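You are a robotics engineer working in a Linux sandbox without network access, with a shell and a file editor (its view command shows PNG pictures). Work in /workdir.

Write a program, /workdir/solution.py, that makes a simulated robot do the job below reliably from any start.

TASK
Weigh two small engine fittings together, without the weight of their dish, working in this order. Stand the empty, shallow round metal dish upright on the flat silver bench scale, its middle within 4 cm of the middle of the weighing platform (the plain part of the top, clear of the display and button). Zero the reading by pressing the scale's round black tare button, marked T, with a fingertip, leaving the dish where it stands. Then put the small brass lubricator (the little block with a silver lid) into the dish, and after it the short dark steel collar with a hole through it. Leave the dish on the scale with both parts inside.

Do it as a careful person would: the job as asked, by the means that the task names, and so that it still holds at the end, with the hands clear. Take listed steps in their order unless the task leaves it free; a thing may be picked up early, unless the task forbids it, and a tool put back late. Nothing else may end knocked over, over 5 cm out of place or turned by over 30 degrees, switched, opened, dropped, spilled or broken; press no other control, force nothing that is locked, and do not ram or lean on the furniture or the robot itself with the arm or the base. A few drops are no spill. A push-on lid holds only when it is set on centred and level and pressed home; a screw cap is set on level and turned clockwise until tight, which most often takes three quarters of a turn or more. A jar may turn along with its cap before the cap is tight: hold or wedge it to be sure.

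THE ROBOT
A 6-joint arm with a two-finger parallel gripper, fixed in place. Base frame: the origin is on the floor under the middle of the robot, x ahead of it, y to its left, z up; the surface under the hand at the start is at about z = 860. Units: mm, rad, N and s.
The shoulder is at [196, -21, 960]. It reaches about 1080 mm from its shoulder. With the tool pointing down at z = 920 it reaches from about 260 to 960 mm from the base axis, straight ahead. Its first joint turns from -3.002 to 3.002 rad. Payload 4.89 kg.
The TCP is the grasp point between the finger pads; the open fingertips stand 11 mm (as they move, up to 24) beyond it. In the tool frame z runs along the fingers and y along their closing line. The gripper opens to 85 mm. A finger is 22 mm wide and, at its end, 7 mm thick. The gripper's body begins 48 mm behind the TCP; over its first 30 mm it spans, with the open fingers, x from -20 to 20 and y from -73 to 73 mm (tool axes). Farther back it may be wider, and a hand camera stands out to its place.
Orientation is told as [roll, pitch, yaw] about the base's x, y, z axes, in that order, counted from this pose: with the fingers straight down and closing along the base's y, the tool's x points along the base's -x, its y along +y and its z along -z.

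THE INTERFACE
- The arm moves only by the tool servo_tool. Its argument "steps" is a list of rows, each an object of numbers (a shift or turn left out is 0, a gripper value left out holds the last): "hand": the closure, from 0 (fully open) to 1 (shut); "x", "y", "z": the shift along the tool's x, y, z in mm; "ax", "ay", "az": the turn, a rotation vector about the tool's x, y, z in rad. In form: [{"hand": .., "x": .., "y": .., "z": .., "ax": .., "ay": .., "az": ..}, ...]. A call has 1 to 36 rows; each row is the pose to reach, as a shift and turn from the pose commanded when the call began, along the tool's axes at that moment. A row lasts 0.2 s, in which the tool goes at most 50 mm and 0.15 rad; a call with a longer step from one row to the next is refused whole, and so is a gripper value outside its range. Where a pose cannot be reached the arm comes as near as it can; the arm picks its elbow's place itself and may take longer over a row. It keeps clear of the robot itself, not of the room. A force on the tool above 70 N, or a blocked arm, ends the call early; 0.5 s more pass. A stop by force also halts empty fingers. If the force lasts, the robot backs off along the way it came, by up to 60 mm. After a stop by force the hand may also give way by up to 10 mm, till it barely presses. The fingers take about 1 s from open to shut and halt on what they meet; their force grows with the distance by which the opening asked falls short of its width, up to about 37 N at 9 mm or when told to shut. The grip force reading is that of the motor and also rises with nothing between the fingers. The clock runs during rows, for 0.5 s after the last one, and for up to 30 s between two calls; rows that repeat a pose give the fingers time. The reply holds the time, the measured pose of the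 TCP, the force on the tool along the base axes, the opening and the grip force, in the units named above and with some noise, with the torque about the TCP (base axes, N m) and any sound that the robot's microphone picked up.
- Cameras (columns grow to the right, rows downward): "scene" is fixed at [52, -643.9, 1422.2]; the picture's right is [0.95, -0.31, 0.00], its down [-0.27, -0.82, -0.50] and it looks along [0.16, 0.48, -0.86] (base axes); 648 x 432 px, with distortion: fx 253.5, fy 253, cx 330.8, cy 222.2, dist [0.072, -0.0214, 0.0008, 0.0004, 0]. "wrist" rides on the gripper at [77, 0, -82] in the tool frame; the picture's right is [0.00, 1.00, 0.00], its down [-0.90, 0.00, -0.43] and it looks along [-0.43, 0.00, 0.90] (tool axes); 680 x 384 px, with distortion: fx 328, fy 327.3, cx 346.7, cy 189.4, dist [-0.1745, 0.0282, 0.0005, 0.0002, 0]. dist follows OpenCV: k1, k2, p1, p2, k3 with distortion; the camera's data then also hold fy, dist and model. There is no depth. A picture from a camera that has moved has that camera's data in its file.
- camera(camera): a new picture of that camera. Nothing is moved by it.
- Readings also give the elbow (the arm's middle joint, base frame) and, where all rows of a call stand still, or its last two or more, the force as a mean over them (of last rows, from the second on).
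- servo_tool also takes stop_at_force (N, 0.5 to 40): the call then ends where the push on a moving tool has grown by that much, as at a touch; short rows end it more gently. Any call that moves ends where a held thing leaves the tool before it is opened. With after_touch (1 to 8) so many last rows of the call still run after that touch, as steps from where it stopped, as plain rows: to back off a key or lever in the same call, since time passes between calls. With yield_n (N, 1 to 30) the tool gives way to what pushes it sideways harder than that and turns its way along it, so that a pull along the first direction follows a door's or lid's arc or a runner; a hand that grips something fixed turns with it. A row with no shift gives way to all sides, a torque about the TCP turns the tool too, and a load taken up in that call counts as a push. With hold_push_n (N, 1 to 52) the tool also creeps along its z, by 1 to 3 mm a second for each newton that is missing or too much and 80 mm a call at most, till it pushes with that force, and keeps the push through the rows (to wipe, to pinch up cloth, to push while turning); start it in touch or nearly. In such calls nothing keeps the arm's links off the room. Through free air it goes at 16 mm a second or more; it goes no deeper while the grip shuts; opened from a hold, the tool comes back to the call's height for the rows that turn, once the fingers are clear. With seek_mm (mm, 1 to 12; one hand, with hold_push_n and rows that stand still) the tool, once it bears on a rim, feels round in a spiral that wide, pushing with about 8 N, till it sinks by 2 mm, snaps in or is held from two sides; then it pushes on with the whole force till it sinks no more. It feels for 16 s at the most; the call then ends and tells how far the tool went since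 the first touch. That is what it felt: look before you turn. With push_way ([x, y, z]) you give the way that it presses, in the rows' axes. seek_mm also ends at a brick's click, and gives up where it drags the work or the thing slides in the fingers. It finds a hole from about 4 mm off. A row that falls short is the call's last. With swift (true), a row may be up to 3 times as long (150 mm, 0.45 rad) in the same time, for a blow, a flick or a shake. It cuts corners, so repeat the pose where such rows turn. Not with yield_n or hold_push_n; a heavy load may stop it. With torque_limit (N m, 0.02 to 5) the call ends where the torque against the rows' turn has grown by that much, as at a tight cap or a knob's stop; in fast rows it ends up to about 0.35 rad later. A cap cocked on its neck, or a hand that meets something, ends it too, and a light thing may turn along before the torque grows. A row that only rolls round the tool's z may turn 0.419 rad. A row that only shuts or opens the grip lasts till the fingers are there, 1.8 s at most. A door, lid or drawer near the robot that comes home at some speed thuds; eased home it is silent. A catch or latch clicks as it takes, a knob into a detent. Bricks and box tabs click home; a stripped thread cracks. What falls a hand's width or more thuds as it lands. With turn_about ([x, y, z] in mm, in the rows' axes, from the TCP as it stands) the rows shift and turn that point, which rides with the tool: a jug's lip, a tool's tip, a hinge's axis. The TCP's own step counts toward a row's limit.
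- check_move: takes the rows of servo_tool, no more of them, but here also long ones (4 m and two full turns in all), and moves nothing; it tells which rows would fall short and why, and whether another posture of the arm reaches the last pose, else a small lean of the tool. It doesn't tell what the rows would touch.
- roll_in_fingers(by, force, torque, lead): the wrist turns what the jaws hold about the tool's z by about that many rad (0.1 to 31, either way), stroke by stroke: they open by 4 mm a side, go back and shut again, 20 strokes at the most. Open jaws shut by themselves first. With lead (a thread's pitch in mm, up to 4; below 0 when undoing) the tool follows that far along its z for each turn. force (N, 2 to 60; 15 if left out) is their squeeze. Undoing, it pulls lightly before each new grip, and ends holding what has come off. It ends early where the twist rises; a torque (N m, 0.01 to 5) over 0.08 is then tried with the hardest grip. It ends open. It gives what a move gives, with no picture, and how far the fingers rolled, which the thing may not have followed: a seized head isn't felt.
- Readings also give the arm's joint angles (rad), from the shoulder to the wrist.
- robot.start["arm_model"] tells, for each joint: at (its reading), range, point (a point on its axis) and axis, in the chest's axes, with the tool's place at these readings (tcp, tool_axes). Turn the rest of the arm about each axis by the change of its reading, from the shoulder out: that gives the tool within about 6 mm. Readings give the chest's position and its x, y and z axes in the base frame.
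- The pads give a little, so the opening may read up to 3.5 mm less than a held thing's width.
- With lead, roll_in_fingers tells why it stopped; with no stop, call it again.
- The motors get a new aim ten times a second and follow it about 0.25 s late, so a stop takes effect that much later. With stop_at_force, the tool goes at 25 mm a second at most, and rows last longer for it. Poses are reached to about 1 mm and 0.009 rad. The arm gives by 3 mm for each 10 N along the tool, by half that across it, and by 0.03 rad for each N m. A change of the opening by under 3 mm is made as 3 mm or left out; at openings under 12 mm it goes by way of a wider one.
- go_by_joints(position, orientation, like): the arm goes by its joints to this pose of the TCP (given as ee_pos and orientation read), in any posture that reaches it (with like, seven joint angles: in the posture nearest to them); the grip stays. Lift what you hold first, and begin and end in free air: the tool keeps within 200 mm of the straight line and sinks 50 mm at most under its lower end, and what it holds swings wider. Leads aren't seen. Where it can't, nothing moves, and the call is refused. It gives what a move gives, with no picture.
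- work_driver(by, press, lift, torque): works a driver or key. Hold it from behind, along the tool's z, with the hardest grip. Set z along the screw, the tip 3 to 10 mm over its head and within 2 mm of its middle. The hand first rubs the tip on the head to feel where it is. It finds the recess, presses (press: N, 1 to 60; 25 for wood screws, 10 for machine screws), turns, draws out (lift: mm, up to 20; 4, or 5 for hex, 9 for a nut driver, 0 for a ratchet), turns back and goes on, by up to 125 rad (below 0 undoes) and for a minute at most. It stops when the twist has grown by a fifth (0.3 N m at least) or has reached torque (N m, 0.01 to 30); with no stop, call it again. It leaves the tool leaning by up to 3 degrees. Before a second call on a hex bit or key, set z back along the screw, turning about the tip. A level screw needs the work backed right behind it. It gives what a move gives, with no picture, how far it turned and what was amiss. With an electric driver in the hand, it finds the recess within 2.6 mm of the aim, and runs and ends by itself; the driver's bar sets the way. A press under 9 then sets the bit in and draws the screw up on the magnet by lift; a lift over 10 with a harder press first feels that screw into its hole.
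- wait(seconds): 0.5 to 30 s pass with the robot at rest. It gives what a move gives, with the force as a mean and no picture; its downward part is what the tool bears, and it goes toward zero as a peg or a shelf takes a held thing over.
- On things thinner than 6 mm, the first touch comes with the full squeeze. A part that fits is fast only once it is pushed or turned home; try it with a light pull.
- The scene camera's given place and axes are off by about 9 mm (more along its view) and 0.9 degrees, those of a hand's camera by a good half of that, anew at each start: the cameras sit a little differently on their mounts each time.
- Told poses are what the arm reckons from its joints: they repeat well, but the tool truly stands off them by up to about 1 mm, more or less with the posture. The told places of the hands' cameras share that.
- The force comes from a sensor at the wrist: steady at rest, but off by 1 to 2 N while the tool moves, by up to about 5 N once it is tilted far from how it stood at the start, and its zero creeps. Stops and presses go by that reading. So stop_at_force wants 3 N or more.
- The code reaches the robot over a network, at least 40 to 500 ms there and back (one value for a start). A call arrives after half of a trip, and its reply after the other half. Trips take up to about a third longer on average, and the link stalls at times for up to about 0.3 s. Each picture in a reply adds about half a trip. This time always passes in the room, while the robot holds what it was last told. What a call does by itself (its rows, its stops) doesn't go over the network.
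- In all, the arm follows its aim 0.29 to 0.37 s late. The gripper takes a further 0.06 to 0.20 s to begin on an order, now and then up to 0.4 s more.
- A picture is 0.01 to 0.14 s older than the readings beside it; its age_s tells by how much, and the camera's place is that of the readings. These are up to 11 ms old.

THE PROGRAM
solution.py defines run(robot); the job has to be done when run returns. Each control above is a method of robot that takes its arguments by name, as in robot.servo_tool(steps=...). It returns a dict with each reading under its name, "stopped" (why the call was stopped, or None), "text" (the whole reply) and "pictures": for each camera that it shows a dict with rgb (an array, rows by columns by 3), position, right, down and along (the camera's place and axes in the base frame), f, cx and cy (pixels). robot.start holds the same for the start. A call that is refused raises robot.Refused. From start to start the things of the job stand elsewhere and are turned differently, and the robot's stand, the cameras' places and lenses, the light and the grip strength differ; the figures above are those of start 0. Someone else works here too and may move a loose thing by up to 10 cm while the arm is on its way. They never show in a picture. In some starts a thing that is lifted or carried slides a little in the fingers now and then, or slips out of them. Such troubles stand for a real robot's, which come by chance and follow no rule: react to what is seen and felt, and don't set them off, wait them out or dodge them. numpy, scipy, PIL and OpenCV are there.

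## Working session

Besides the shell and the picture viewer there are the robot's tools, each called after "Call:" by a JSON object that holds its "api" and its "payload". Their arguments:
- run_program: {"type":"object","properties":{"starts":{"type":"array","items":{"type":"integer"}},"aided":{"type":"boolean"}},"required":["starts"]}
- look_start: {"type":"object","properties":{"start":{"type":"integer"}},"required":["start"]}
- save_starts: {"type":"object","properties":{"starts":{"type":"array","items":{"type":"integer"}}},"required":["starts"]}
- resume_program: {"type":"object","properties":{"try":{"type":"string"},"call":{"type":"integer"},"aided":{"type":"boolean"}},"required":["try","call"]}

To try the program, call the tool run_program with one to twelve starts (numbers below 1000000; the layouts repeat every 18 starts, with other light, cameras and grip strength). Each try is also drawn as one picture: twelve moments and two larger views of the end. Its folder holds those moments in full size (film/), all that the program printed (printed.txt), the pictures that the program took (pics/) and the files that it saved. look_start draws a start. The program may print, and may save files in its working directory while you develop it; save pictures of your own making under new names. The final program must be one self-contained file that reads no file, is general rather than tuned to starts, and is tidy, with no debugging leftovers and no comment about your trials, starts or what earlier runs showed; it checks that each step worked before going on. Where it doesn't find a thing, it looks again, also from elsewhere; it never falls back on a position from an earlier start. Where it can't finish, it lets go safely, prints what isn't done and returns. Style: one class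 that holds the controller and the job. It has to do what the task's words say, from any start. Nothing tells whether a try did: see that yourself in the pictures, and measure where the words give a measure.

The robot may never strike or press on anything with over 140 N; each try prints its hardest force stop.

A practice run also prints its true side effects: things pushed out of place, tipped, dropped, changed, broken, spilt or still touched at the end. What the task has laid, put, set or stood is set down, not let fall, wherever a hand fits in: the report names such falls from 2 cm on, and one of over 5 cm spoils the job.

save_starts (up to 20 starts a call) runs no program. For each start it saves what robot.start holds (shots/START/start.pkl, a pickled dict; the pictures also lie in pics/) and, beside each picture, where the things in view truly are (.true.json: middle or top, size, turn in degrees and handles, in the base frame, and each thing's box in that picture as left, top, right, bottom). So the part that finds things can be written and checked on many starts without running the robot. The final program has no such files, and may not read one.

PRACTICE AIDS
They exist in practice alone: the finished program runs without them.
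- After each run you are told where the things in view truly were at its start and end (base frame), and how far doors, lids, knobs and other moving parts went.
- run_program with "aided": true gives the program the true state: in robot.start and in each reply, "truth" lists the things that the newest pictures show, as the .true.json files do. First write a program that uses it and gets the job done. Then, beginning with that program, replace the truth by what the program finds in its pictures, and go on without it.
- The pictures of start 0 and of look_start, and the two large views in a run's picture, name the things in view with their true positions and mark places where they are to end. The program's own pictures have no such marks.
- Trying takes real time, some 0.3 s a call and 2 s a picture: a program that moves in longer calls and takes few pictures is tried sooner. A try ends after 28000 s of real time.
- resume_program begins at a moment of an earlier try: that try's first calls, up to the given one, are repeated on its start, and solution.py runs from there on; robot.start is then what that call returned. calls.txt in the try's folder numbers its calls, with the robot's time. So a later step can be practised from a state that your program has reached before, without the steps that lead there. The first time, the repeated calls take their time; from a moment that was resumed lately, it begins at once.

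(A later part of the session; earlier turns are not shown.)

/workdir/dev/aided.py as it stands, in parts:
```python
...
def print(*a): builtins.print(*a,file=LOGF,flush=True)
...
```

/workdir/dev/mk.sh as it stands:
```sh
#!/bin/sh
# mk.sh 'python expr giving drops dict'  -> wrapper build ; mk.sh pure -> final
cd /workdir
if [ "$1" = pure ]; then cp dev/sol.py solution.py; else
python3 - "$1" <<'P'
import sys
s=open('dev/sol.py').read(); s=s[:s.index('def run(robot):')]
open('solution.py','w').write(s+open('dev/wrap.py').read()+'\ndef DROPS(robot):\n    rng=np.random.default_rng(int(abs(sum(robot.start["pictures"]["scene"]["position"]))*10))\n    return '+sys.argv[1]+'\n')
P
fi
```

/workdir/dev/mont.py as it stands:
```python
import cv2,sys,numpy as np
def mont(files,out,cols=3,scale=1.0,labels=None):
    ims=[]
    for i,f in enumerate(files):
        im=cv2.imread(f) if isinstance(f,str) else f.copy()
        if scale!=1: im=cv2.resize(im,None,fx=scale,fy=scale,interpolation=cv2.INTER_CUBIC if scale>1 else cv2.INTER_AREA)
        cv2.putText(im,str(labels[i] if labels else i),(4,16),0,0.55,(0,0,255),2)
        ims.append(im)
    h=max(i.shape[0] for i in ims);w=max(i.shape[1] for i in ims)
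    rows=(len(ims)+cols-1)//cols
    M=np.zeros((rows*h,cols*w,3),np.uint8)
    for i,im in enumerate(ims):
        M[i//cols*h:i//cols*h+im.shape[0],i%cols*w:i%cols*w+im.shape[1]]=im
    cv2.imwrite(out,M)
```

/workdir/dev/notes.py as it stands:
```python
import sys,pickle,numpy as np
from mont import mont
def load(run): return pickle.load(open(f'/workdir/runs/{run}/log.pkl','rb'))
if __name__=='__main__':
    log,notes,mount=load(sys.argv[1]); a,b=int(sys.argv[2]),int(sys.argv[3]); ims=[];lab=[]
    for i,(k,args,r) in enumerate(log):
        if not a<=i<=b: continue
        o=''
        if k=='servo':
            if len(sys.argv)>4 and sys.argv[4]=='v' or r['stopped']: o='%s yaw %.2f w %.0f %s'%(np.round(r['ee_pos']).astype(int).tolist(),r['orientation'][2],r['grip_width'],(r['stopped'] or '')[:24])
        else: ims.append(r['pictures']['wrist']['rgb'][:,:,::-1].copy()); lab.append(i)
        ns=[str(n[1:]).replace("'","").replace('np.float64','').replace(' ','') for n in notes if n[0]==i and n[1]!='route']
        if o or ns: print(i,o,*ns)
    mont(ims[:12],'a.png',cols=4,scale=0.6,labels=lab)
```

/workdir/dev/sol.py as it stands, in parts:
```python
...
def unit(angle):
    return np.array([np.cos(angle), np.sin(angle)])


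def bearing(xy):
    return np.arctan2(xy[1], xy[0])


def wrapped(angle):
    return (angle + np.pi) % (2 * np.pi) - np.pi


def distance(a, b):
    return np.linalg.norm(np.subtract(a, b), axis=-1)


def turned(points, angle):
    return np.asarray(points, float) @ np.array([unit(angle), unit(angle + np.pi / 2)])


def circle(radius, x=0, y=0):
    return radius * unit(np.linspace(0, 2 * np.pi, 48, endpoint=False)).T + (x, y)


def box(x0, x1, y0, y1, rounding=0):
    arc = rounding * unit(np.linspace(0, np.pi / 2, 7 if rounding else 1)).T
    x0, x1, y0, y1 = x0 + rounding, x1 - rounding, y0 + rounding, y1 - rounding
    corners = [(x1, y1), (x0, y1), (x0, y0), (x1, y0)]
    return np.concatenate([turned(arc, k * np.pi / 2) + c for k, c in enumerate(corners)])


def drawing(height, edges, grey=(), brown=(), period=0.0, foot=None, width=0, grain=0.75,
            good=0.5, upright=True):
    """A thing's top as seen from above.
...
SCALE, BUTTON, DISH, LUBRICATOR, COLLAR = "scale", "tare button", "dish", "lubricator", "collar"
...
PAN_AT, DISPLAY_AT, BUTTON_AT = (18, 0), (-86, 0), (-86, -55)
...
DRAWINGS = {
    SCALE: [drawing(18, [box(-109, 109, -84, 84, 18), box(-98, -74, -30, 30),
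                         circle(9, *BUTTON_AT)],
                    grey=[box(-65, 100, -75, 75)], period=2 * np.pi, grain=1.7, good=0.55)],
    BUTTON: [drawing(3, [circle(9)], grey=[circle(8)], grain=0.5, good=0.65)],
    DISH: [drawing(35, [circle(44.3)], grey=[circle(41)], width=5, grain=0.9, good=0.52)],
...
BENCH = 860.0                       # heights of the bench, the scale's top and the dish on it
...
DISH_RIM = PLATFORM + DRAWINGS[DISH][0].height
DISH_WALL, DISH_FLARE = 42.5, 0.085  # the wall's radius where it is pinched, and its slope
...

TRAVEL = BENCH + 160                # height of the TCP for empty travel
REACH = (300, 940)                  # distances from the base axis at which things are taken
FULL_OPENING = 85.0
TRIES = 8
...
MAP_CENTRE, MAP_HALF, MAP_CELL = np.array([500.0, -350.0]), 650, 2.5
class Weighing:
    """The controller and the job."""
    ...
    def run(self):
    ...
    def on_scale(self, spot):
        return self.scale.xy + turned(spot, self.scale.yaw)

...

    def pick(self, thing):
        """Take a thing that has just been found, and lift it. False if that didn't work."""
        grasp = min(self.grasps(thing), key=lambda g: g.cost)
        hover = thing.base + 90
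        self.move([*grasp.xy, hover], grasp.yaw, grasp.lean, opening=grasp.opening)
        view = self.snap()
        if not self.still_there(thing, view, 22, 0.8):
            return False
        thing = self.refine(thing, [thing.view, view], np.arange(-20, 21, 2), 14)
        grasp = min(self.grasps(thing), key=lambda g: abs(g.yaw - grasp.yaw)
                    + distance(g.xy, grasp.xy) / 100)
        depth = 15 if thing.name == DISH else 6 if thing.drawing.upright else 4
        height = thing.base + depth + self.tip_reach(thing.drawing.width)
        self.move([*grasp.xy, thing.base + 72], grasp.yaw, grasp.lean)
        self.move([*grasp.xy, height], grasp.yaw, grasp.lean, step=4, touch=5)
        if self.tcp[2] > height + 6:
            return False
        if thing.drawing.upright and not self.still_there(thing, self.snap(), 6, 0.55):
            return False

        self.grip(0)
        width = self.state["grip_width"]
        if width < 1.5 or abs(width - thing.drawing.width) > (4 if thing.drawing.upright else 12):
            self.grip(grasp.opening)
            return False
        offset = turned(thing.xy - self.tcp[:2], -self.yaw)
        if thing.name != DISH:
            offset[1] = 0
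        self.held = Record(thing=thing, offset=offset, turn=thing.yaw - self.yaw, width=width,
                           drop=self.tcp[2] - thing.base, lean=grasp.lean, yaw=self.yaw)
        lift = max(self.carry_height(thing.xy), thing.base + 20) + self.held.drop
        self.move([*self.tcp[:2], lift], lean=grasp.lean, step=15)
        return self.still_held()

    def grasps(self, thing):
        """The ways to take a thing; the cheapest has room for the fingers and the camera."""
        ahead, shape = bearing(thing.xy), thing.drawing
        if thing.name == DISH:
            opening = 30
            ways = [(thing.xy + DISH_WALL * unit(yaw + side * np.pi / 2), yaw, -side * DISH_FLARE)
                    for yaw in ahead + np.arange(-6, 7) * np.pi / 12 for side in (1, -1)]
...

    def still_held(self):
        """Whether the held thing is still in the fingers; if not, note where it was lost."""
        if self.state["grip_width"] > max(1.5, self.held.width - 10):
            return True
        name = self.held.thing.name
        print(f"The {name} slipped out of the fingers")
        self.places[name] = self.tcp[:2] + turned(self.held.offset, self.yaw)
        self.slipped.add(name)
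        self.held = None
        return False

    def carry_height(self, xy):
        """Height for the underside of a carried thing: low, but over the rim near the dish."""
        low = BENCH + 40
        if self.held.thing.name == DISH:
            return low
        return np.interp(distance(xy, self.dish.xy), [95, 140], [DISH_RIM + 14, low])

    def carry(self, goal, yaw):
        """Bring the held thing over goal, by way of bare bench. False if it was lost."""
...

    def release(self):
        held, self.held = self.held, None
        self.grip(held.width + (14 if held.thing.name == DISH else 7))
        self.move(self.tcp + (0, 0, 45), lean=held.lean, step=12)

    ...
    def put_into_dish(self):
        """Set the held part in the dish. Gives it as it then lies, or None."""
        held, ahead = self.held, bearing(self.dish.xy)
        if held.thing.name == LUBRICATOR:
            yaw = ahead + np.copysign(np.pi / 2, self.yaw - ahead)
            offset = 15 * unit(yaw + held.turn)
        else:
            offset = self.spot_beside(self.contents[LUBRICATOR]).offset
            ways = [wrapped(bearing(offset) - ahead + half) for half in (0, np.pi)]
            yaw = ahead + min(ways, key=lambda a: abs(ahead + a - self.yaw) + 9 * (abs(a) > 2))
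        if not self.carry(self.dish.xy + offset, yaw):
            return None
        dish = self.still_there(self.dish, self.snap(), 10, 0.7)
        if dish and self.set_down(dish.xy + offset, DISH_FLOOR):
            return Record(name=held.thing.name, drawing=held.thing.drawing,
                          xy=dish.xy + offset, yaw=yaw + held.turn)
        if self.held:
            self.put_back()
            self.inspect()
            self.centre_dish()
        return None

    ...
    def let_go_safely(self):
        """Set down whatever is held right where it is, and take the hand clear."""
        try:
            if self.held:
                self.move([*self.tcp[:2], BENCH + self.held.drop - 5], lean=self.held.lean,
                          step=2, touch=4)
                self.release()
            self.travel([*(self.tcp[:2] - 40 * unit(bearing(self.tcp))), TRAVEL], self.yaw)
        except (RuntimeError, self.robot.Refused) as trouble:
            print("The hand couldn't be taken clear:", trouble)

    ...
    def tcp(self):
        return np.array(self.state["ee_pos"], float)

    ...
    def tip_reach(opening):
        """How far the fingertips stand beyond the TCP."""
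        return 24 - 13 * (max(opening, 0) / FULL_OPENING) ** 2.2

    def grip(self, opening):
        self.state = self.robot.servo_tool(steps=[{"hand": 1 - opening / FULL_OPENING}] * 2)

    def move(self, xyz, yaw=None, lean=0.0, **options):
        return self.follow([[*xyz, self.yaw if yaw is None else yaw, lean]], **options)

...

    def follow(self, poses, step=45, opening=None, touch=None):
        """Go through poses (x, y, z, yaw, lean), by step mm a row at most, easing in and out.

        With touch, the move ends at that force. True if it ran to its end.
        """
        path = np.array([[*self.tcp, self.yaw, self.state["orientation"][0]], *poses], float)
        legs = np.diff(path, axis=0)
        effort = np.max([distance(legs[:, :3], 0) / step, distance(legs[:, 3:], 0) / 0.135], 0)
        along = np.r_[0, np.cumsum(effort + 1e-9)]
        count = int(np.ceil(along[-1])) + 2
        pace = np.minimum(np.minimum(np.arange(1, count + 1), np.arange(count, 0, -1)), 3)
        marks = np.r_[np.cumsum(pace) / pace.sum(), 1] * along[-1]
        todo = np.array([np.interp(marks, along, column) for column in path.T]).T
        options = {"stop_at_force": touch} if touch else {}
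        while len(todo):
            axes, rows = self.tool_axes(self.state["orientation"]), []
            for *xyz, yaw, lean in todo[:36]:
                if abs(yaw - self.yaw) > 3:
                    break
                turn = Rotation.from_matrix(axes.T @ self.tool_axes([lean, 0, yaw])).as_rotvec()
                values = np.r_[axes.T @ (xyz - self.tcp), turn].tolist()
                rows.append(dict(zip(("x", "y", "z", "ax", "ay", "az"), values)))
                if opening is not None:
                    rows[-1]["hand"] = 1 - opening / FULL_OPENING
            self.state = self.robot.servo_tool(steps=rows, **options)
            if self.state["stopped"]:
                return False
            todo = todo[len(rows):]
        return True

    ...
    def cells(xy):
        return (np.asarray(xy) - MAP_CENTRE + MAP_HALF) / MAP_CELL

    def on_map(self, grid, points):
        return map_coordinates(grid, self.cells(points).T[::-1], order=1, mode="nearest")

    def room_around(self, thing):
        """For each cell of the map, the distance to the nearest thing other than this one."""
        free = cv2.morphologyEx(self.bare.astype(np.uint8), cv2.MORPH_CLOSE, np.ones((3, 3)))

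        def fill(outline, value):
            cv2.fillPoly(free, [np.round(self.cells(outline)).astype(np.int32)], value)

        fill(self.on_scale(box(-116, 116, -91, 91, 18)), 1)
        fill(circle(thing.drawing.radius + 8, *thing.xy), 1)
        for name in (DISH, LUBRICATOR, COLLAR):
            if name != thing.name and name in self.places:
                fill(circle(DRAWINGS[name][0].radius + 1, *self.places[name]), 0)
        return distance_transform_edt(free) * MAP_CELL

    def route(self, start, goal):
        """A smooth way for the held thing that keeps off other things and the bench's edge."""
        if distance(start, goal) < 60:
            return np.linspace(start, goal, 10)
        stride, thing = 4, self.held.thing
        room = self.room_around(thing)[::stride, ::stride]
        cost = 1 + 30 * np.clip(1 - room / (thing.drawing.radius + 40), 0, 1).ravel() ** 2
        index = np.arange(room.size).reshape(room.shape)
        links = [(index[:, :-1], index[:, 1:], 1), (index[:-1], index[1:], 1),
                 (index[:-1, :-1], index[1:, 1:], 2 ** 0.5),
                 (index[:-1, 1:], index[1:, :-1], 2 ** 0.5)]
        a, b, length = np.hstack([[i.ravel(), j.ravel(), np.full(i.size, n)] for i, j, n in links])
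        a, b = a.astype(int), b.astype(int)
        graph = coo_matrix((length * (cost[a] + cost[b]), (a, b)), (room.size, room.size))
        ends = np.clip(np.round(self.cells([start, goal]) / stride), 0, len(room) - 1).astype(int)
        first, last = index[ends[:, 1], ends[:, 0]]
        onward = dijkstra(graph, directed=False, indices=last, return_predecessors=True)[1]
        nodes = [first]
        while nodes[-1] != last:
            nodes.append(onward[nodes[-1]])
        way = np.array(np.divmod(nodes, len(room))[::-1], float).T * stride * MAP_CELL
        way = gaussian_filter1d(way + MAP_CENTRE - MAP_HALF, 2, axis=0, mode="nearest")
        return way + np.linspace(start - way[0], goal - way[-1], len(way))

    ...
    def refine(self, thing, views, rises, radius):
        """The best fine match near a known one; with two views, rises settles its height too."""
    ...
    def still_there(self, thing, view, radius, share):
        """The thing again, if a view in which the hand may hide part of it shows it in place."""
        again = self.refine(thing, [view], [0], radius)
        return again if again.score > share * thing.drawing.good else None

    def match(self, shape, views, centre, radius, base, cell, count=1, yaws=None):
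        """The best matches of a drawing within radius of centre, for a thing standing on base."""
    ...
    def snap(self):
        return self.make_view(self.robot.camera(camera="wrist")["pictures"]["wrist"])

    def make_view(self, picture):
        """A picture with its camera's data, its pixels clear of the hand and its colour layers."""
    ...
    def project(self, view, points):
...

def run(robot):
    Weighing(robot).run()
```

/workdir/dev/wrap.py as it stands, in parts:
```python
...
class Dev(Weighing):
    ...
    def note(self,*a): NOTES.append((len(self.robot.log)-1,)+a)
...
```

View /workdir/dev/a.png

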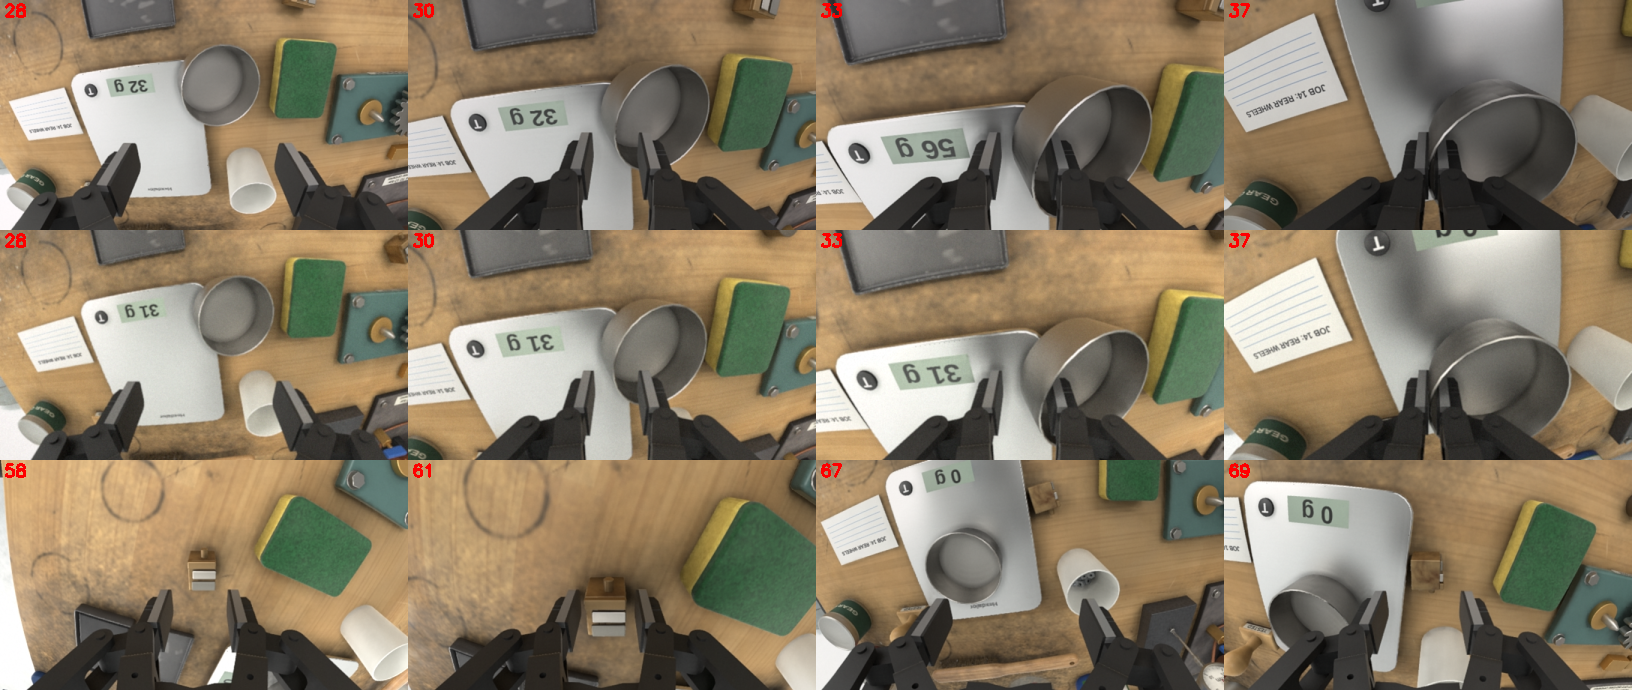

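```bash
cd /workdir/dev; python3 - <<'E'
s=open('sol.py').read()
def rep(a,b):
    global s
    assert s.count(a)==1,(s.count(a),a); s=s.replace(a,b)
def between(a,b,new):
    global s
    i=s.index(a); j=s.index(b,i); s=s[:i]+new+s[j:]

rep('''TRAVEL = BENCH + 160                # height of the TCP for empty travel
''','''TRAVEL = BENCH + 160                # height of the TCP for empty travel
LOW, OVER_RIM = BENCH + 40, DISH_RIM + 14   # heights for the underside of a carried thing
''')
between('    def pick(self, thing):','    def still_held(self):','''    def pick(self, thing):
        """Take a thing that has just been found, and lift it. False if that didn't work."""
        grasp = min(self.grasps(thing), key=lambda g: g.cost)
        self.move([*grasp.xy, thing.base + 90], grasp.yaw, grasp.lean, opening=grasp.opening)
        view = self.snap()
        if not self.still_there(thing, view, 22, 0.8):
            return False
        thing = self.refine(thing, [thing.view, view], np.arange(-20, 21, 2), 14)
        grasp = min(self.grasps(thing), key=lambda g: abs(g.yaw - grasp.yaw)
                    + distance(g.xy, grasp.xy) / 100)
        loose = thing.name != DISH and distance(thing.xy, self.dish.xy) > DISH_WALL
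        cramped = loose and thing.name in self.slipped and grasp.room < 1
        if cramped or not self.reach_down(thing, grasp):
            if loose:
                self.drag_clear(thing)
            return False
        if thing.drawing.upright and not self.still_there(thing, self.snap(), 6, 0.55):
            return False

        self.grip(0)
        width = self.state["grip_width"]
        if width < 1.5 or abs(width - thing.drawing.width) > (4 if thing.drawing.upright else 12):
            self.grip(grasp.opening)
            return False
        offset = turned(thing.xy - self.tcp[:2], -self.yaw)
        if thing.name != DISH:
            offset[1] = 0
        self.held = Record(thing=thing, offset=offset, turn=thing.yaw - self.yaw, width=width,
                           drop=self.tcp[2] - thing.base, lean=grasp.lean, yaw=self.yaw)
        self.move([*self.tcp[:2], max(LOW, thing.base + 20) + self.held.drop], lean=grasp.lean,
                  step=15)
        return self.still_held()

    def grasps(self, thing):
        """The ways to take a thing; the cheapest has room for the fingers and the camera."""
        ahead, shape = bearing(thing.xy), thing.drawing
        if thing.name == DISH:
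            opening = 30
            ways = [(thing.xy + DISH_WALL * unit(yaw + side * np.pi / 2), yaw, -side * DISH_FLARE)
                    for yaw in ahead + np.arange(-6, 7) * np.pi / 12 for side in (1, -1)]
        else:
            opening = shape.width + (14 if shape.upright else 22)
            pitch = np.pi / (2 if not shape.upright else 1 if shape.period else 12)
            ways = [(thing.xy, ahead + wrapped(yaw - ahead), 0.0)
                    for yaw in thing.yaw + np.arange(0, 2 * np.pi, pitch)]
        room = self.room_around(thing)
        finger = box(-11, 11, opening / 2, opening / 2 + 14)
        options = []
        for xy, yaw, lean in ways:
            twist = abs(yaw - ahead)
            fingers = self.on_map(room, xy + turned(np.vstack([finger, -finger]), yaw)).min()
            camera = self.on_map(room, xy + turned([(-80, 0)], yaw)).min()
            cost = (2 * twist - min(fingers, 14) + 0.1 * max(50 - camera, 0) * (1 - np.cos(twist))
                    + 20 * (fingers < 1) + 100 * (twist > 2.4))
            options.append(Record(xy=xy, yaw=yaw, lean=lean, opening=opening, room=fingers,
                                  cost=cost + max(distance(xy, 0) - REACH[1] + 40, 0)))
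        return options

    def reach_down(self, thing, grasp):
        """Lower the open fingers round a thing. False if they met something on the way."""
        depth = 15 if thing.name == DISH else 6 if thing.drawing.upright else 4
        height = thing.base + depth + self.tip_reach(thing.drawing.width)
        self.move([*grasp.xy, thing.base + 72], grasp.yaw, grasp.lean)
        self.move([*grasp.xy, height], grasp.yaw, grasp.lean, step=4, touch=5)
        return self.tcp[2] < height + 6

    def drag_clear(self, part):
        """Draw a part out of a tight place, with the shut fingertips pressed on its top."""
        around = part.xy + circle(35)
        goal = around[self.on_map(self.room_around(part), around).argmax()]
        top = part.base + part.drawing.height + self.tip_reach(0)
        self.move([*self.tcp[:2], top + 30], step=20)
        self.grip(0)
        self.move([*part.xy, top + 30])
        if not self.move([*part.xy, top - 12], step=1.5, touch=5):
            self.move([*goal, self.tcp[2] - 1.5], step=5)
            self.places[part.name] = goal

''')
between('    def carry_height(self, xy):','    def release(self):','''    def carry(self, goal, yaw, height=LOW):
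        """Bring the held thing over goal, no lower than height. False if it was lost."""
        held = self.held
        level = max(self.tcp[2], height + held.drop)
        route = self.route(self.held_at(), goal)
        poses = [[*(xy - turned(held.offset, angle)), level, angle, held.lean]
                 for xy, angle in zip(route, np.linspace(self.yaw, yaw, len(route)))]
        self.follow(poses, step=26)
        if self.still_held() and distance(self.tcp, poses[-1][:3]) > 15:
            raise RuntimeError(f"the {held.thing.name} couldn't be carried all the way")
        return bool(self.held)

    def set_down(self, xy, floor):
        """Lower the held thing at xy till it touches the floor there, and let it go."""
        held = self.held
        over = [*(xy - turned(held.offset, self.yaw)), self.tcp[2]]
        self.move(over, lean=held.lean, step=10)
        if not self.still_held():
            return False
        touched = self.lower_onto(floor)
        if not self.still_held():
            return False
        if not touched or self.tcp[2] - held.drop > floor + 14:
            self.move(over, lean=held.lean, step=10)
            self.still_held()
            return False
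        self.release()
        return True

    def lower_onto(self, floor):
        """Sink slowly till the held thing or a fingertip touches. False if nothing did."""
        lowest = floor + self.tip_reach(self.held.width) - 3
        return not self.move([*self.tcp[:2], lowest], lean=self.held.lean, step=1.7, touch=4)

''')
rep('''        self.places[name] = self.tcp[:2] + turned(self.held.offset, self.yaw)
''','''        self.places[name] = self.held_at()
''')
rep('''    def still_held(self):
''','''    def held_at(self):
        return self.tcp[:2] + turned(self.held.offset, self.yaw)

    def still_held(self):
''')
rep('''        held, self.held = self.held, None
''','''        self.places[self.held.thing.name] = self.held_at()
        held, self.held = self.held, None
''')
rep('''            offset = 15 * unit(yaw + held.turn)
''','''            offset = np.copysign(15, np.cos(held.turn)) * unit(yaw)
''')
rep('''        if not self.carry(self.dish.xy + offset, yaw):
            return None
''','''        # The part stays low till it is over the scale, and rises only beside the dish.
        beside = self.dish.xy + 88 * unit(self.scale.yaw + np.radians(150))
        if distance(self.held_at(), beside) < distance(self.held_at(), self.dish.xy) - 40:
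            self.carry(beside, yaw)
        if not (self.held and self.carry(self.dish.xy + offset, yaw, OVER_RIM)):
            return None
''')
rep('''                self.move([*self.tcp[:2], BENCH + self.held.drop - 5], lean=self.held.lean,
                          step=2, touch=4)
''','''                self.lower_onto(BENCH)
''')
between('    def room_around(self, thing):','    def route(self, start, goal):','''    def room_around(self, thing):
        """For each cell of the map, the distance to the nearest thing in the way of this one."""
        free = cv2.morphologyEx(self.bare.astype(np.uint8), cv2.MORPH_CLOSE, np.ones((3, 3)))

        def fill(outline, value):
            cv2.fillPoly(free, [np.round(self.cells(outline)).astype(np.int32)], int(value))

        fill(self.on_scale(box(-118, 118, -93, 93, 18)), True)
        fill(circle(thing.drawing.radius + 8, *thing.xy), True)
        above_scale = bool(self.held) or thing.name == DISH or thing.base > BENCH + 9
        fill(self.on_scale(box(-110, 110, -85, 85, 18)), above_scale)
        fill(self.on_scale(circle(12, *BUTTON_AT)), False)
        for name in (DISH, LUBRICATOR, COLLAR):
            if name != thing.name and name in self.places:
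                place = self.places[name]
                fill(circle(DRAWINGS[name][0].radius + 1, *place), False)
                if name == DISH and distance(thing.xy, place) < DISH_WALL:
                    fill(circle(DISH_WALL, *place), True)
        return distance_transform_edt(free) * MAP_CELL

''')
rep('''        """A smooth way for the held thing that keeps off other things and the bench's edge."""
        if distance(start, goal) < 60:
''','''        """A smooth way for the held thing that keeps off other things and the bench's edge."""
        if distance(start, goal) < 120:
''')
open('sol.py','w').write(s)

w=open('wrap.py').read()
a=w.index("    def follow("); b=w.index("def run(robot)")
w=w[:a]+'''    def grasps(self,thing):
        g=super().grasps(thing); b=min(g,key=lambda x:x.cost); self.note('grasp',round(b.room,1),round(b.yaw-bearing(thing.xy),2),round(float(thing.base))); return g
    def drag_clear(self,part):
        print('drag',part.name,part.xy.round()); super().drag_clear(part)
    def follow(self,poses,step=45,opening=None,touch=None):
        if step==26 and self.held and self.drops.get(self.held.thing.name):
            left=self.drops[self.held.thing.name][0]
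            d=distance(self.last_route,self.on_scale(PAN_AT))
            if d.min()<left:
                i=int(np.argmax(d<left)); self.drops[self.held.thing.name].pop(0)
                super().follow(poses[:i+1],step=26)
                self.grip(self.held.width+(16 if self.held.thing.name==DISH else 8)); self.robot.r.wait(seconds=1)
                self.state=dict(self.state); self.state['grip_width']=0.0
                print('test drop',self.held.thing.name,'%.0f from pan'%d[i],self.tcp.round())
                return False
        return super().follow(poses,step,opening,touch)
'''+w[b:]
open('wrap.py','w').write(w)
E
./mk.sh '{DISH:[rng.uniform(90,170)],LUBRICATOR:[rng.choice([rng.uniform(35,65),rng.uniform(120,150)])],COLLAR:[rng.choice([rng.uniform(35,65),rng.uniform(120,150)])]}'; python3 -c "import ast;ast.parse(open('/workdir/solution.py').read())"; python3 -m pyflakes sol.py 2>/dev/null
```

```text
(no output)
```

Call:
{"api": "run_program", "payload": {"starts": [20,22,23,29]}}

```text
start 20: the program ran to its end; ended at 316 s after 132 calls; force stops 0; side effects: none; picture: runs/011_start20/film.png
truly, at the start (base frame, mm): weighing dish middle [568.0, -159.0, 878.0], turned -177.0 degrees; bench scale pan top [481.0, -683.0, 878.0], turned -134.0 degrees; brass lubricator middle [396.0, -348.0, 875.0], turned -22.0 degrees; dark spacer collar middle [482.0, -421.0, 871.0], turned -63.0 degrees; sponge middle [560.0, -467.0, 876.0]; mesh rig crank middle [744.0, -355.0, 900.0], turned to 0.0 degrees (shut 0.0, open 360.0); ink pad middle [316.0, -510.0, 868.0], turned -134.0 degrees; steel parts tray middle [847.0, -161.0, 871.0], turned -134.0 degrees; thick slide block middle [836.0, -403.0, 867.0], turned -139.0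 degrees; pot of small nuts middle [608.0, -611.0, 898.0], turned -134.0 degrees
truly, at the end (base frame, mm): weighing dish middle [484.0, -684.0, 896.0], turned 153.0 degrees; bench scale pan top [481.0, -683.0, 878.0], turned -134.0 degrees; bench scale tare button middle [368.0, -650.0, 879.0], slid to -0.0 (shut 0.0, open 2.0); brass lubricator middle [499.0, -673.0, 894.0], turned 54.0 degrees; dark spacer collar middle [474.0, -694.0, 896.0], turned -50.0 degrees; bench scale middle [468.0, -670.0, 869.0], turned -134.0 degrees; pot of small nuts middle [608.0, -611.0, 898.0], turned -134.0 degrees; rubber stamp middle [456.0, -826.0, 899.0], turned -134.0 degrees; job card middle [314.0, -758.0, 861.0], turned -131.0 degrees; sponge middle [560.0, -467.0, 876.0]; ink pad middle [316.0, -510.0, 868.0], turned -134.0 degrees; wire brush middle [623.0, -827.0, 880.0], turned -130.0 degrees; grease tin lid middle [352.0, -920.0, 913.0], turned -114.0 degrees; grease tin middle [352.0, -920.0, 888.0], turned -114.0 degrees; gauge lifting knob middle [806.0, -587.0, 1041.0], slid to -0.0 (shut 0.0, open 24.0); primer tin lid middle [431.0, -996.0, 913.0], turned -114.0 degrees
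truly, parts that move: mesh rig crank turns from 0 (shut) to 360 (open) degrees: 0 at the start, 0 to 0 on the way, 0 at the end; vice jaw slides from 0 (shut) to 80 (open) mm: 0 at the start, 0 to 0 on the way, 0 at the end; vice screw bar turns from 0 (shut) to 200 (open) degrees: 0 at the start, 0 to 0 on the way, 0 at the end; bench scale tare button slides from 0 (shut) to 2 (open) mm: -0 at the start, -0 to 0.9 on the way, -0 at the end; test pump lever turns from 0 (shut) to 40 (open) degrees: -0 at the start, -0 to -0 on the way, -0 at the end; pump ram slides from 0 (shut) to 32 (open) mm: 0 at the start, 0 to 0 on the way, 0 at the end; top tool chest drawer slides from 0 (shut) to 375 (open) mm: 0 at the start, 0 to 0 on the way, 0 at the end; gauge needle turns from 0 (shut) to 350 (open) degrees: -0 at the start, -0 to -0 on the way, -0 at the end
test drop dish 138 from pan [ 483. -328.  938.]
The dish slipped out of the fingers
Done: stand the dish on the scale
Done: zero the reading
The lubricator slipped out of the fingers
The lubricator slipped out of the fingers
test drop lubricator 43 from pan [ 476. -641.  956.]
The lubricator slipped out of the fingers
Done: put the lubricator into the dish
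test drop collar 46 from pan [ 462. -641.  956.]
The collar slipped out of the fingers
Done: put the collar into the dish

start 22: the program ran to its end; ended at 442 s after 201 calls; force stops 0; side effects: none; picture: runs/011_start22/film.png
truly, at the start (base frame, mm): weighing dish middle [484.0, -252.0, 878.0], turned -87.0 degrees; bench scale pan top [368.0, -760.0, 878.0], turned -141.0 degrees; bench scale tare button middle [259.0, -714.0, 879.0], slid to -0.0 (shut 0.0, open 2.0); brass lubricator middle [288.0, -480.0, 875.0], turned -34.0 degrees; dark spacer collar middle [505.0, -426.0, 871.0], turned 154.0 degrees; vice jaw middle [-53.0, -576.0, 930.0], slid to 0.0 (shut 0.0, open 80.0); vice screw bar middle [-101.0, -519.0, 906.0], turned to 0.0 degrees (shut 0.0, open 200.0); ink pad middle [225.0, -569.0, 868.0], turned -141.0 degrees; job card middle [193.0, -815.0, 861.0], turned -138.0 degrees
truly, at the end (base frame, mm): weighing dish middle [367.0, -759.0, 896.0], turned -117.0 degrees; bench scale pan top [367.0, -760.0, 878.0], turned -141.0 degrees; bench scale tare button middle [259.0, -714.0, 879.0], slid to -0.0 (shut 0.0, open 2.0); brass lubricator middle [384.0, -750.0, 897.0], turned -66.0 degrees; dark spacer collar middle [323.0, -692.0, 892.0], turned -158.0 degrees; bench scale middle [356.0, -746.0, 869.0], turned -141.0 degrees; pot of small nuts middle [503.0, -704.0, 898.0], turned -141.0 degrees; ink pad middle [225.0, -569.0, 868.0], turned -141.0 degrees; sponge middle [471.0, -555.0, 876.0]; job card middle [193.0, -815.0, 861.0], turned -138.0 degrees; rubber stamp middle [326.0, -899.0, 899.0], turned -141.0 degrees; wire brush middle [491.0, -920.0, 880.0], turned -137.0 degrees; grease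 tin lid middle [212.0, -980.0, 913.0], turned -121.0 degrees; gauge lifting knob middle [702.0, -704.0, 1041.0], slid to -0.0 (shut 0.0, open 24.0); primer tin lid middle [281.0, -1065.0, 913.0], turned -121.0 degrees; water jug middle [580.0, -989.0, 932.0], turned -141.0 degrees
truly, parts that move: bench scale tare button slides from 0 (shut) to 2 (open) mm: -0 at the start, -0 to 1.7 on the way, -0 at the end; vice jaw slides from 0 (shut) to 80 (open) mm: 0 at the start, 0 to 0 on the way, 0 at the end; vice screw bar turns from 0 (shut) to 200 (open) degrees: 0 at the start, 0 to 0 on the way, 0 at the end; mesh rig crank turns from 0 (shut) to 360 (open) degrees: 0 at the start, 0 to 0 on the way, 0 at the end; test pump lever turns from 0 (shut) to 40 (open) degrees: -0 at the start, -0 to -0 on the way, -0 at the end; pump ram slides from 0 (shut) to 32 (open) mm: 0 at the start, 0 to 0 on the way, 0 at the end; let-off valve turns from 0 (shut) to 90 (open) degrees: 0 at the start, 0 to 0 on the way, 0 at the end; gauge lifting knob slides from 0 (shut) to 24 (open) mm: -0 at the start, -0 to -0 on the way, -0 at the end
test drop dish 156 from pan [ 402. -578.  940.]
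The dish slipped out of the fingers
Done: stand the dish on the scale
Done: zero the reading
The lubricator slipped out of the fingers
test drop lubricator 120 from pan [ 354. -640.  929.]
The lubricator slipped out of the fingers
Done: put the lubricator into the dish
The collar slipped out of the fingers
The collar slipped out of the fingers
test drop collar 45 from pan [ 350. -716.  956.]
The collar slipped out of the fingers
drag collar [ 342. -721.]
drag collar [ 343. -724.]
drag collar [ 340. -713.]
Not done: put the collar into the dish (the collar isn't in the dish)

start 23: the program ran to its end; ended at 261 s after 111 calls; force stops 0; side effects: none; picture: runs/011_start23/film.png
truly, at the start (base frame, mm): weighing dish middle [472.0, -319.0, 878.0], turned -158.0 degrees; bench scale pan top [443.0, -749.0, 878.0], turned -138.0 degrees; bench scale tare button middle [333.0, -708.0, 879.0], slid to -0.0 (shut 0.0, open 2.0); brass lubricator middle [466.0, -472.0, 875.0], turned 120.0 degrees; dark spacer collar middle [639.0, -267.0, 871.0], turned -65.0 degrees; sponge middle [539.0, -540.0, 876.0]; ink pad middle [293.0, -564.0, 868.0], turned -138.0 degrees; pot of small nuts middle [576.0, -687.0, 898.0], turned -138.0 degrees; mesh rig crank middle [731.0, -442.0, 900.0], turned to 0.0 degrees (shut 0.0, open 360.0); bench scale middle [431.0, -736.0, 869.0], turned -138.0 degrees; gauge lifting knob middle [775.0, -679.0, 1041.0], slid to -0.0 (shut 0.0, open 24.0)
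truly, at the end (base frame, mm): weighing dish middle [439.0, -751.0, 896.0], turned 175.0 degrees; bench scale pan top [443.0, -749.0, 878.0], turned -138.0 degrees; bench scale tare button middle [333.0, -708.0, 879.0], slid to -0.0 (shut 0.0, open 2.0); brass lubricator middle [429.0, -757.0, 894.0], turned 93.0 degrees; dark spacer collar middle [456.0, -742.0, 893.0], turned -99.0 degrees; bench scale middle [431.0, -736.0, 869.0], turned -138.0 degrees; pot of small nuts middle [576.0, -687.0, 898.0], turned -138.0 degrees; rubber stamp middle [408.0, -890.0, 899.0], turned -138.0 degrees; job card middle [271.0, -811.0, 861.0], turned -135.0 degrees; sponge middle [539.0, -540.0, 876.0]; ink pad middle [293.0, -564.0, 868.0], turned -138.0 degrees; wire brush middle [574.0, -903.0, 880.0], turned -134.0 degrees; grease tin lid middle [297.0, -976.0, 913.0], turned -118.0 degrees; grease tin middle [297.0, -976.0, 888.0], turned -118.0 degrees; gauge lifting knob middle [775.0, -679.0, 1041.0], slid to -0.0 (shut 0.0, open 24.0); water jug middle [666.0, -969.0, 932.0], turned -138.0 degrees
truly, parts that move: bench scale tare button slides from 0 (shut) to 2 (open) mm: -0 at the start, -0 to 1.3 on the way, -0 at the end; mesh rig crank turns from 0 (shut) to 360 (open) degrees: 0 at the start, 0 to 0 on the way, 0 at the end; gauge lifting knob slides from 0 (shut) to 24 (open) mm: -0 at the start, -0 to -0 on the way, -0 at the end; vice jaw slides from 0 (shut) to 80 (open) mm: 0 at the start, 0 to 0 on the way, 0 at the end; vice screw bar turns from 0 (shut) to 200 (open) degrees: 0 at the start, 0 to 0 on the way, 0 at the end; test pump lever turns from 0 (shut) to 40 (open) degrees: -0 at the start, -0 to -0 on the way, -0 at the end; top tool chest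 drawer slides from 0 (shut) to 375 (open) mm: 0 at the start, 0 to 0 on the way, 0 at the end; second tool chest drawer slides from 0 (shut) to 375 (open) mm: 0 at the start, 0 to 0 on the way, 0 at the end
test drop dish 137 from pan [ 480. -584.  939.]
The dish slipped out of the fingers
Done: stand the dish on the scale
Done: zero the reading
test drop lubricator 48 from pan [ 426. -703.  957.]
The lubricator slipped out of the fingers
Done: put the lubricator into the dish
test drop collar 129 from pan [ 427. -620.  928.]
The collar slipped out of the fingers
Done: put the collar into the dish

start 29: the program ran to its end; ended at 277 s after 112 calls; force stops 0; side effects: none; picture: runs/011_start29/film.png
truly, at the start (base frame, mm): weighing dish middle [417.0, -246.0, 878.0], turned -92.0 degrees; bench scale pan top [442.0, -716.0, 878.0], turned -136.0 degrees; bench scale tare button middle [330.0, -679.0, 879.0], slid to -0.0 (shut 0.0, open 2.0); brass lubricator middle [585.0, -366.0, 875.0], turned 80.0 degrees; dark spacer collar middle [479.0, -408.0, 871.0], turned -112.0 degrees; sponge middle [530.0, -504.0, 876.0]; ink pad middle [285.0, -537.0, 868.0], turned -136.0 degrees; mesh rig crank middle [719.0, -399.0, 900.0], turned to 0.0 degrees (shut 0.0, open 360.0); pot of small nuts middle [572.0, -649.0, 898.0], turned -136.0 degrees; bench scale middle [430.0, -703.0, 869.0], turned -136.0 degrees; gauge lifting knob middle [771.0, -634.0, 1041.0], slid to -0.0 (shut 0.0, open 24.0)
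truly, at the end (base frame, mm): weighing dish middle [442.0, -715.0, 896.0], turned -120.0 degrees; bench scale pan top [442.0, -716.0, 878.0], turned -136.0 degrees; bench scale tare button middle [330.0, -679.0, 879.0], slid to -0.0 (shut 0.0, open 2.0); brass lubricator middle [425.0, -726.0, 897.0], turned 122.0 degrees; dark spacer collar middle [457.0, -696.0, 896.0], turned -50.0 degrees; bench scale middle [430.0, -703.0, 869.0], turned -136.0 degrees; pot of small nuts middle [572.0, -649.0, 898.0], turned -136.0 degrees; rubber stamp middle [412.0, -858.0, 899.0], turned -136.0 degrees; job card middle [272.0, -784.0, 861.0], turned -133.0 degrees; sponge middle [530.0, -504.0, 876.0]; ink pad middle [285.0, -537.0, 868.0], turned -136.0 degrees; wire brush middle [578.0, -865.0, 880.0], turned -132.0 degrees; grease tin lid middle [304.0, -947.0, 913.0], turned -116.0 degrees; grease tin middle [304.0, -947.0, 888.0], turned -116.0 degrees; gauge lifting knob middle [771.0, -634.0, 1041.0], slid to -0.0 (shut 0.0, open 24.0); water jug middle [672.0, -928.0, 932.0], turned -136.0 degrees
truly, parts that move: bench scale tare button slides from 0 (shut) to 2 (open) mm: -0 at the start, -0 to 1.7 on the way, -0 at the end; mesh rig crank turns from 0 (shut) to 360 (open) degrees: 0 at the start, 0 to 0 on the way, 0 at the end; gauge lifting knob slides from 0 (shut) to 24 (open) mm: -0 at the start, -0 to -0 on the way, -0 at the end; vice jaw slides from 0 (shut) to 80 (open) mm: 0 at the start, 0 to 0 on the way, 0 at the end; vice screw bar turns from 0 (shut) to 200 (open) degrees: 0 at the start, 0 to 0 on the way, 0 at the end; test pump lever turns from 0 (shut) to 40 (open) degrees: -0 at the start, -0 to -0 on the way, -0 at the end; let-off valve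 turns from 0 (shut) to 90 (open) degrees: 0 at the start, 0 to 0 on the way, 0 at the end; pump ram slides from 0 (shut) to 32 (open) mm: 0 at the start, 0 to 0 on the way, 0 at the end
test drop dish 118 from pan [ 473. -569.  940.]
The dish slipped out of the fingers
Done: stand the dish on the scale
Done: zero the reading
test drop lubricator 120 from pan [ 424. -595.  928.]
The lubricator slipped out of the fingers
Done: put the lubricator into the dish
test drop collar 122 from pan [ 422. -594.  929.]
The collar slipped out of the fingers
Done: put the collar into the dish
```

```bash
cd /workdir/dev; cat > slips.py <<'E'
import sys,glob,os,numpy as np
from notes import load
for run in sys.argv[1:]:
    log,notes,mount=load(run); prev=log[0][2]
    for i,(k,a,r) in enumerate(log):
        if k!='servo': continue
        if r['stopped'] and 'held' in r['stopped']:
            print(run,i,r['stopped'][:18],'of',len(a['steps']),'from',np.round(prev['ee_pos']),'w %.1f F %.0f'%(prev['grip_width'],prev['grip_force']),'to',np.round(r['ee_pos']),'w %.1f'%r['grip_width'])
        prev=r
E
python3 slips.py $(ls ../runs | grep -E '^01[01]_'); python3 notes.py 011_start22 136 178 v
```

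```text
010_start20 24 stopped in row 10: of 21 from [ 580. -119.  938.] w 4.9 F 41 to [ 501. -303.  939.] w 0.0
010_start20 77 stopped in row 7:  of 11 from [ 534. -511.  927.] w 24.1 F 44 to [ 521. -630.  954.] w 0.0
010_start21 60 stopped in row 10: of 22 from [ 538. -246.  928.] w 24.0 F 27 to [ 431. -432.  928.] w 0.0
010_start21 88 stopped in row 9:  of 18 from [ 497. -213.  930.] w 27.9 F 27 to [ 437. -373.  930.] w 0.0
010_start21 105 stopped in row 14: of 22 from [ 435. -707.  955.] w 27.6 F 26 to [ 438. -480.  928.] w 0.0
010_start32 106 stopped in row 8:  of 14 from [ 451. -525.  927.] w 22.9 F 27 to [ 400. -646.  952.] w 0.0
011_start20 24 stopped in row 11: of 21 from [ 580. -119.  940.] w 4.9 F 41 to [ 483. -328.  938.] w 0.0
011_start20 60 stopped in row 4:  of 14 from [ 394. -354.  929.] w 24.1 F 43 to [ 403. -403.  929.] w 0.0
011_start20 71 stopped in row 11: of 14 from [ 400. -354.  930.] w 24.1 F 44 to [ 457. -561.  930.] w 0.0
011_start22 59 stopped in row 6:  of 6 from [ 285. -483.  889.] w 24.0 F 42 to [ 285. -483.  930.] w 0.0
011_start22 108 stopped in row 12: of 19 from [ 574. -436.  929.] w 27.9 F 43 to [ 376. -542.  930.] w 0.0
011_start22 119 stopped in row 8:  of 13 from [ 401. -484.  929.] w 27.9 F 42 to [ 363. -605.  930.] w 0.0
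011_start22 152 stopped in row 4:  of 4 from [ 377. -723.  937.] w 0.0 F 33 to [ 378. -723.  947.] w 0.0
136  (still,collar,22,(0.53,0.34,[342.3,-719.1])) (grasp,(0.0),(-0.07),870)
137 [340, -718, 938] yaw -1.20 w 50 
138 [340, -718, 938] yaw -1.20 w 0 
139 [342, -721, 938] yaw -1.20 w 0 
140 [342, -721, 937] yaw -1.20 w 0 stopped in row 6: the fo
141 [325, -690, 935] yaw -1.20 w 0 
142 [325, -690, 950] yaw -1.20 w 0 
143 [329, -699, 1020] yaw -1.13 w 85 
144  (rec,collar,(0.67,[344.6,-725.2],0.37,860.0,False)) (grasp,(0.0),(-0.07),860)
145 [345, -726, 950] yaw -1.20 w 50 
146  (still,collar,22,(0.61,0.34,[343.6,-725.7])) (grasp,(0.0),(-0.07),864)
147 [345, -725, 934] yaw -1.20 w 50 
148 [345, -725, 936] yaw -1.20 w 0 
149 [344, -724, 936] yaw -1.20 w 0 
150 [343, -724, 937] yaw -1.20 w 0 stopped in row 5: the fo
151 [377, -723, 937] yaw -1.20 w 0 
152 [378, -723, 947] yaw -1.20 w 0 stopped in row 4: the he
153 [383, -732, 1020] yaw -1.09 w 85 
154  (rec,collar,(0.76,[339.9,-713.7],0.34,880.0,False)) (grasp,(0.0),(-0.1),880)
155 [340, -714, 971] yaw -1.23 w 50 
156  (still,collar,22,(0.62,0.34,[341.8,-717.2])) (grasp,(0.2),(-0.1),884)
157 [340, -714, 952] yaw -1.23 w 50 
158 [340, -714, 952] yaw -1.23 w 0 
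159 [340, -712, 952] yaw -1.23 w 0 
160 [340, -712, 929] yaw -1.23 w 0 stopped in row 20: the f
161 [323, -684, 929] yaw -1.23 w 0 
162 [323, -682, 949] yaw -1.23 w 0 
163 [327, -692, 1020] yaw -1.13 w 85 
164  (rec,collar,(0.74,[327.6,-698.2],0.32,860.0,False)) (grasp,(0.0),(-0.12),860)
165 [327, -698, 950] yaw -1.25 w 50 
166  (still,collar,22,(0.7,0.34,[328.6,-701.7])) (grasp,(18.3),(-0.06),870)
167 [328, -697, 942] yaw -1.19 w 50 
168 [327, -696, 899] yaw -1.19 w 50 
169 [327, -697, 902] yaw -1.19 w 27 
170 [326, -696, 927] yaw -1.19 w 27 
171 [351, -674, 931] yaw -2.71 w 27 
172 [349, -769, 959] yaw -2.70 w 27 
173  (still,dish,10,(0.02,0.36,[374.6,-764.4]))
174 [327, -697, 959] yaw -1.20 w 27 
175 [327, -696, 958] yaw -1.20 w 27 
176 [327, -697, 905] yaw -1.20 w 27 stopped in row 36: the f
177 [327, -697, 905] yaw -1.20 w 34 
178 [327, -696, 950] yaw -1.20 w 34 
```

View /workdir/dev/a.png

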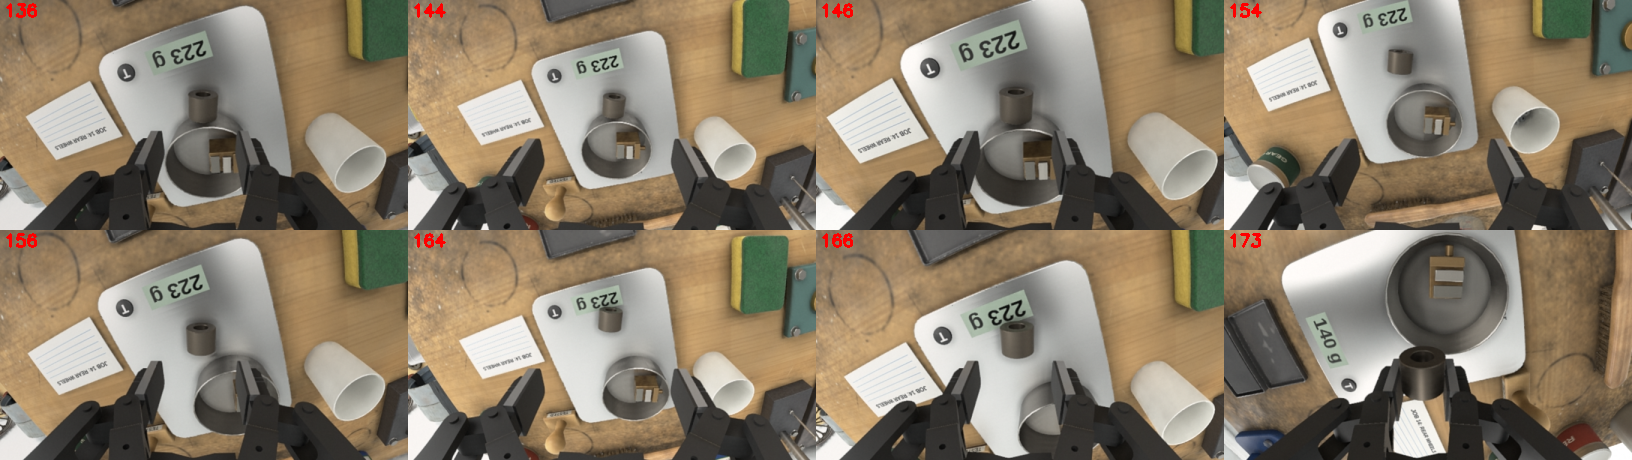

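```bash
cd /workdir/dev; cat > t6.py <<'E'
# false-positive levels of every model in close views
import sys,numpy as np,cv2
from notes import load
from sol import *
from mont import mont
out={}
for run in sys.argv[1:]:
    log,notes,mount=load(run); w=Weighing(Record(start=log[0][2])); w.mount=mount
    n=0
    for i,(k,a,r) in enumerate(log):
        if k=='servo': w.state=r
        if k!='camera' or not 1010<w.tcp[2]<1115: continue
        n+=1
        if n>11: break
        v=w.make_view(r['pictures']['wrist']); c=w.tcp[:2]
        for name in (LUBRICATOR,COLLAR):
            for sh in DRAWINGS[name]:
                for m in w.match(sh,[v],c,170,BENCH,sh.grain,3):
                    px=w.project(v,np.array([*m.xy,BENCH+20])).astype(int)
                    crop=cv2.getRectSubPix(v.rgb,(90,90),(float(px[0]),float(px[1])))[:,:,::-1]
                    out.setdefault((name,sh.upright),[]).append((m.score,run,tuple((m.xy/25).round()),crop))
ims=[];lab=[]
for key,L in out.items():
    L.sort(key=lambda x:-x[0]); seen=set(); n=0
    for sc,run,xy,crop in L:
        if any(r==run and max(abs(xy[0]-q[0]),abs(xy[1]-q[1]))<=1 for r,q in seen): continue
        seen.add((run,xy)); ims.append(crop); lab.append('%.2f'%sc); n+=1
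        if n==36: break
    print(key,n)
mont(ims,'a.png',cols=18,labels=lab)
E
time python3 t6.py 010_start21 010_start32 011_start22 011_start29
```

```text
('lubricator', True) 36
('lubricator', False) 36
('collar', True) 36
('collar', False) 36
real	2m56.154s
user	2m56.080s
sys	0m0.632s
```

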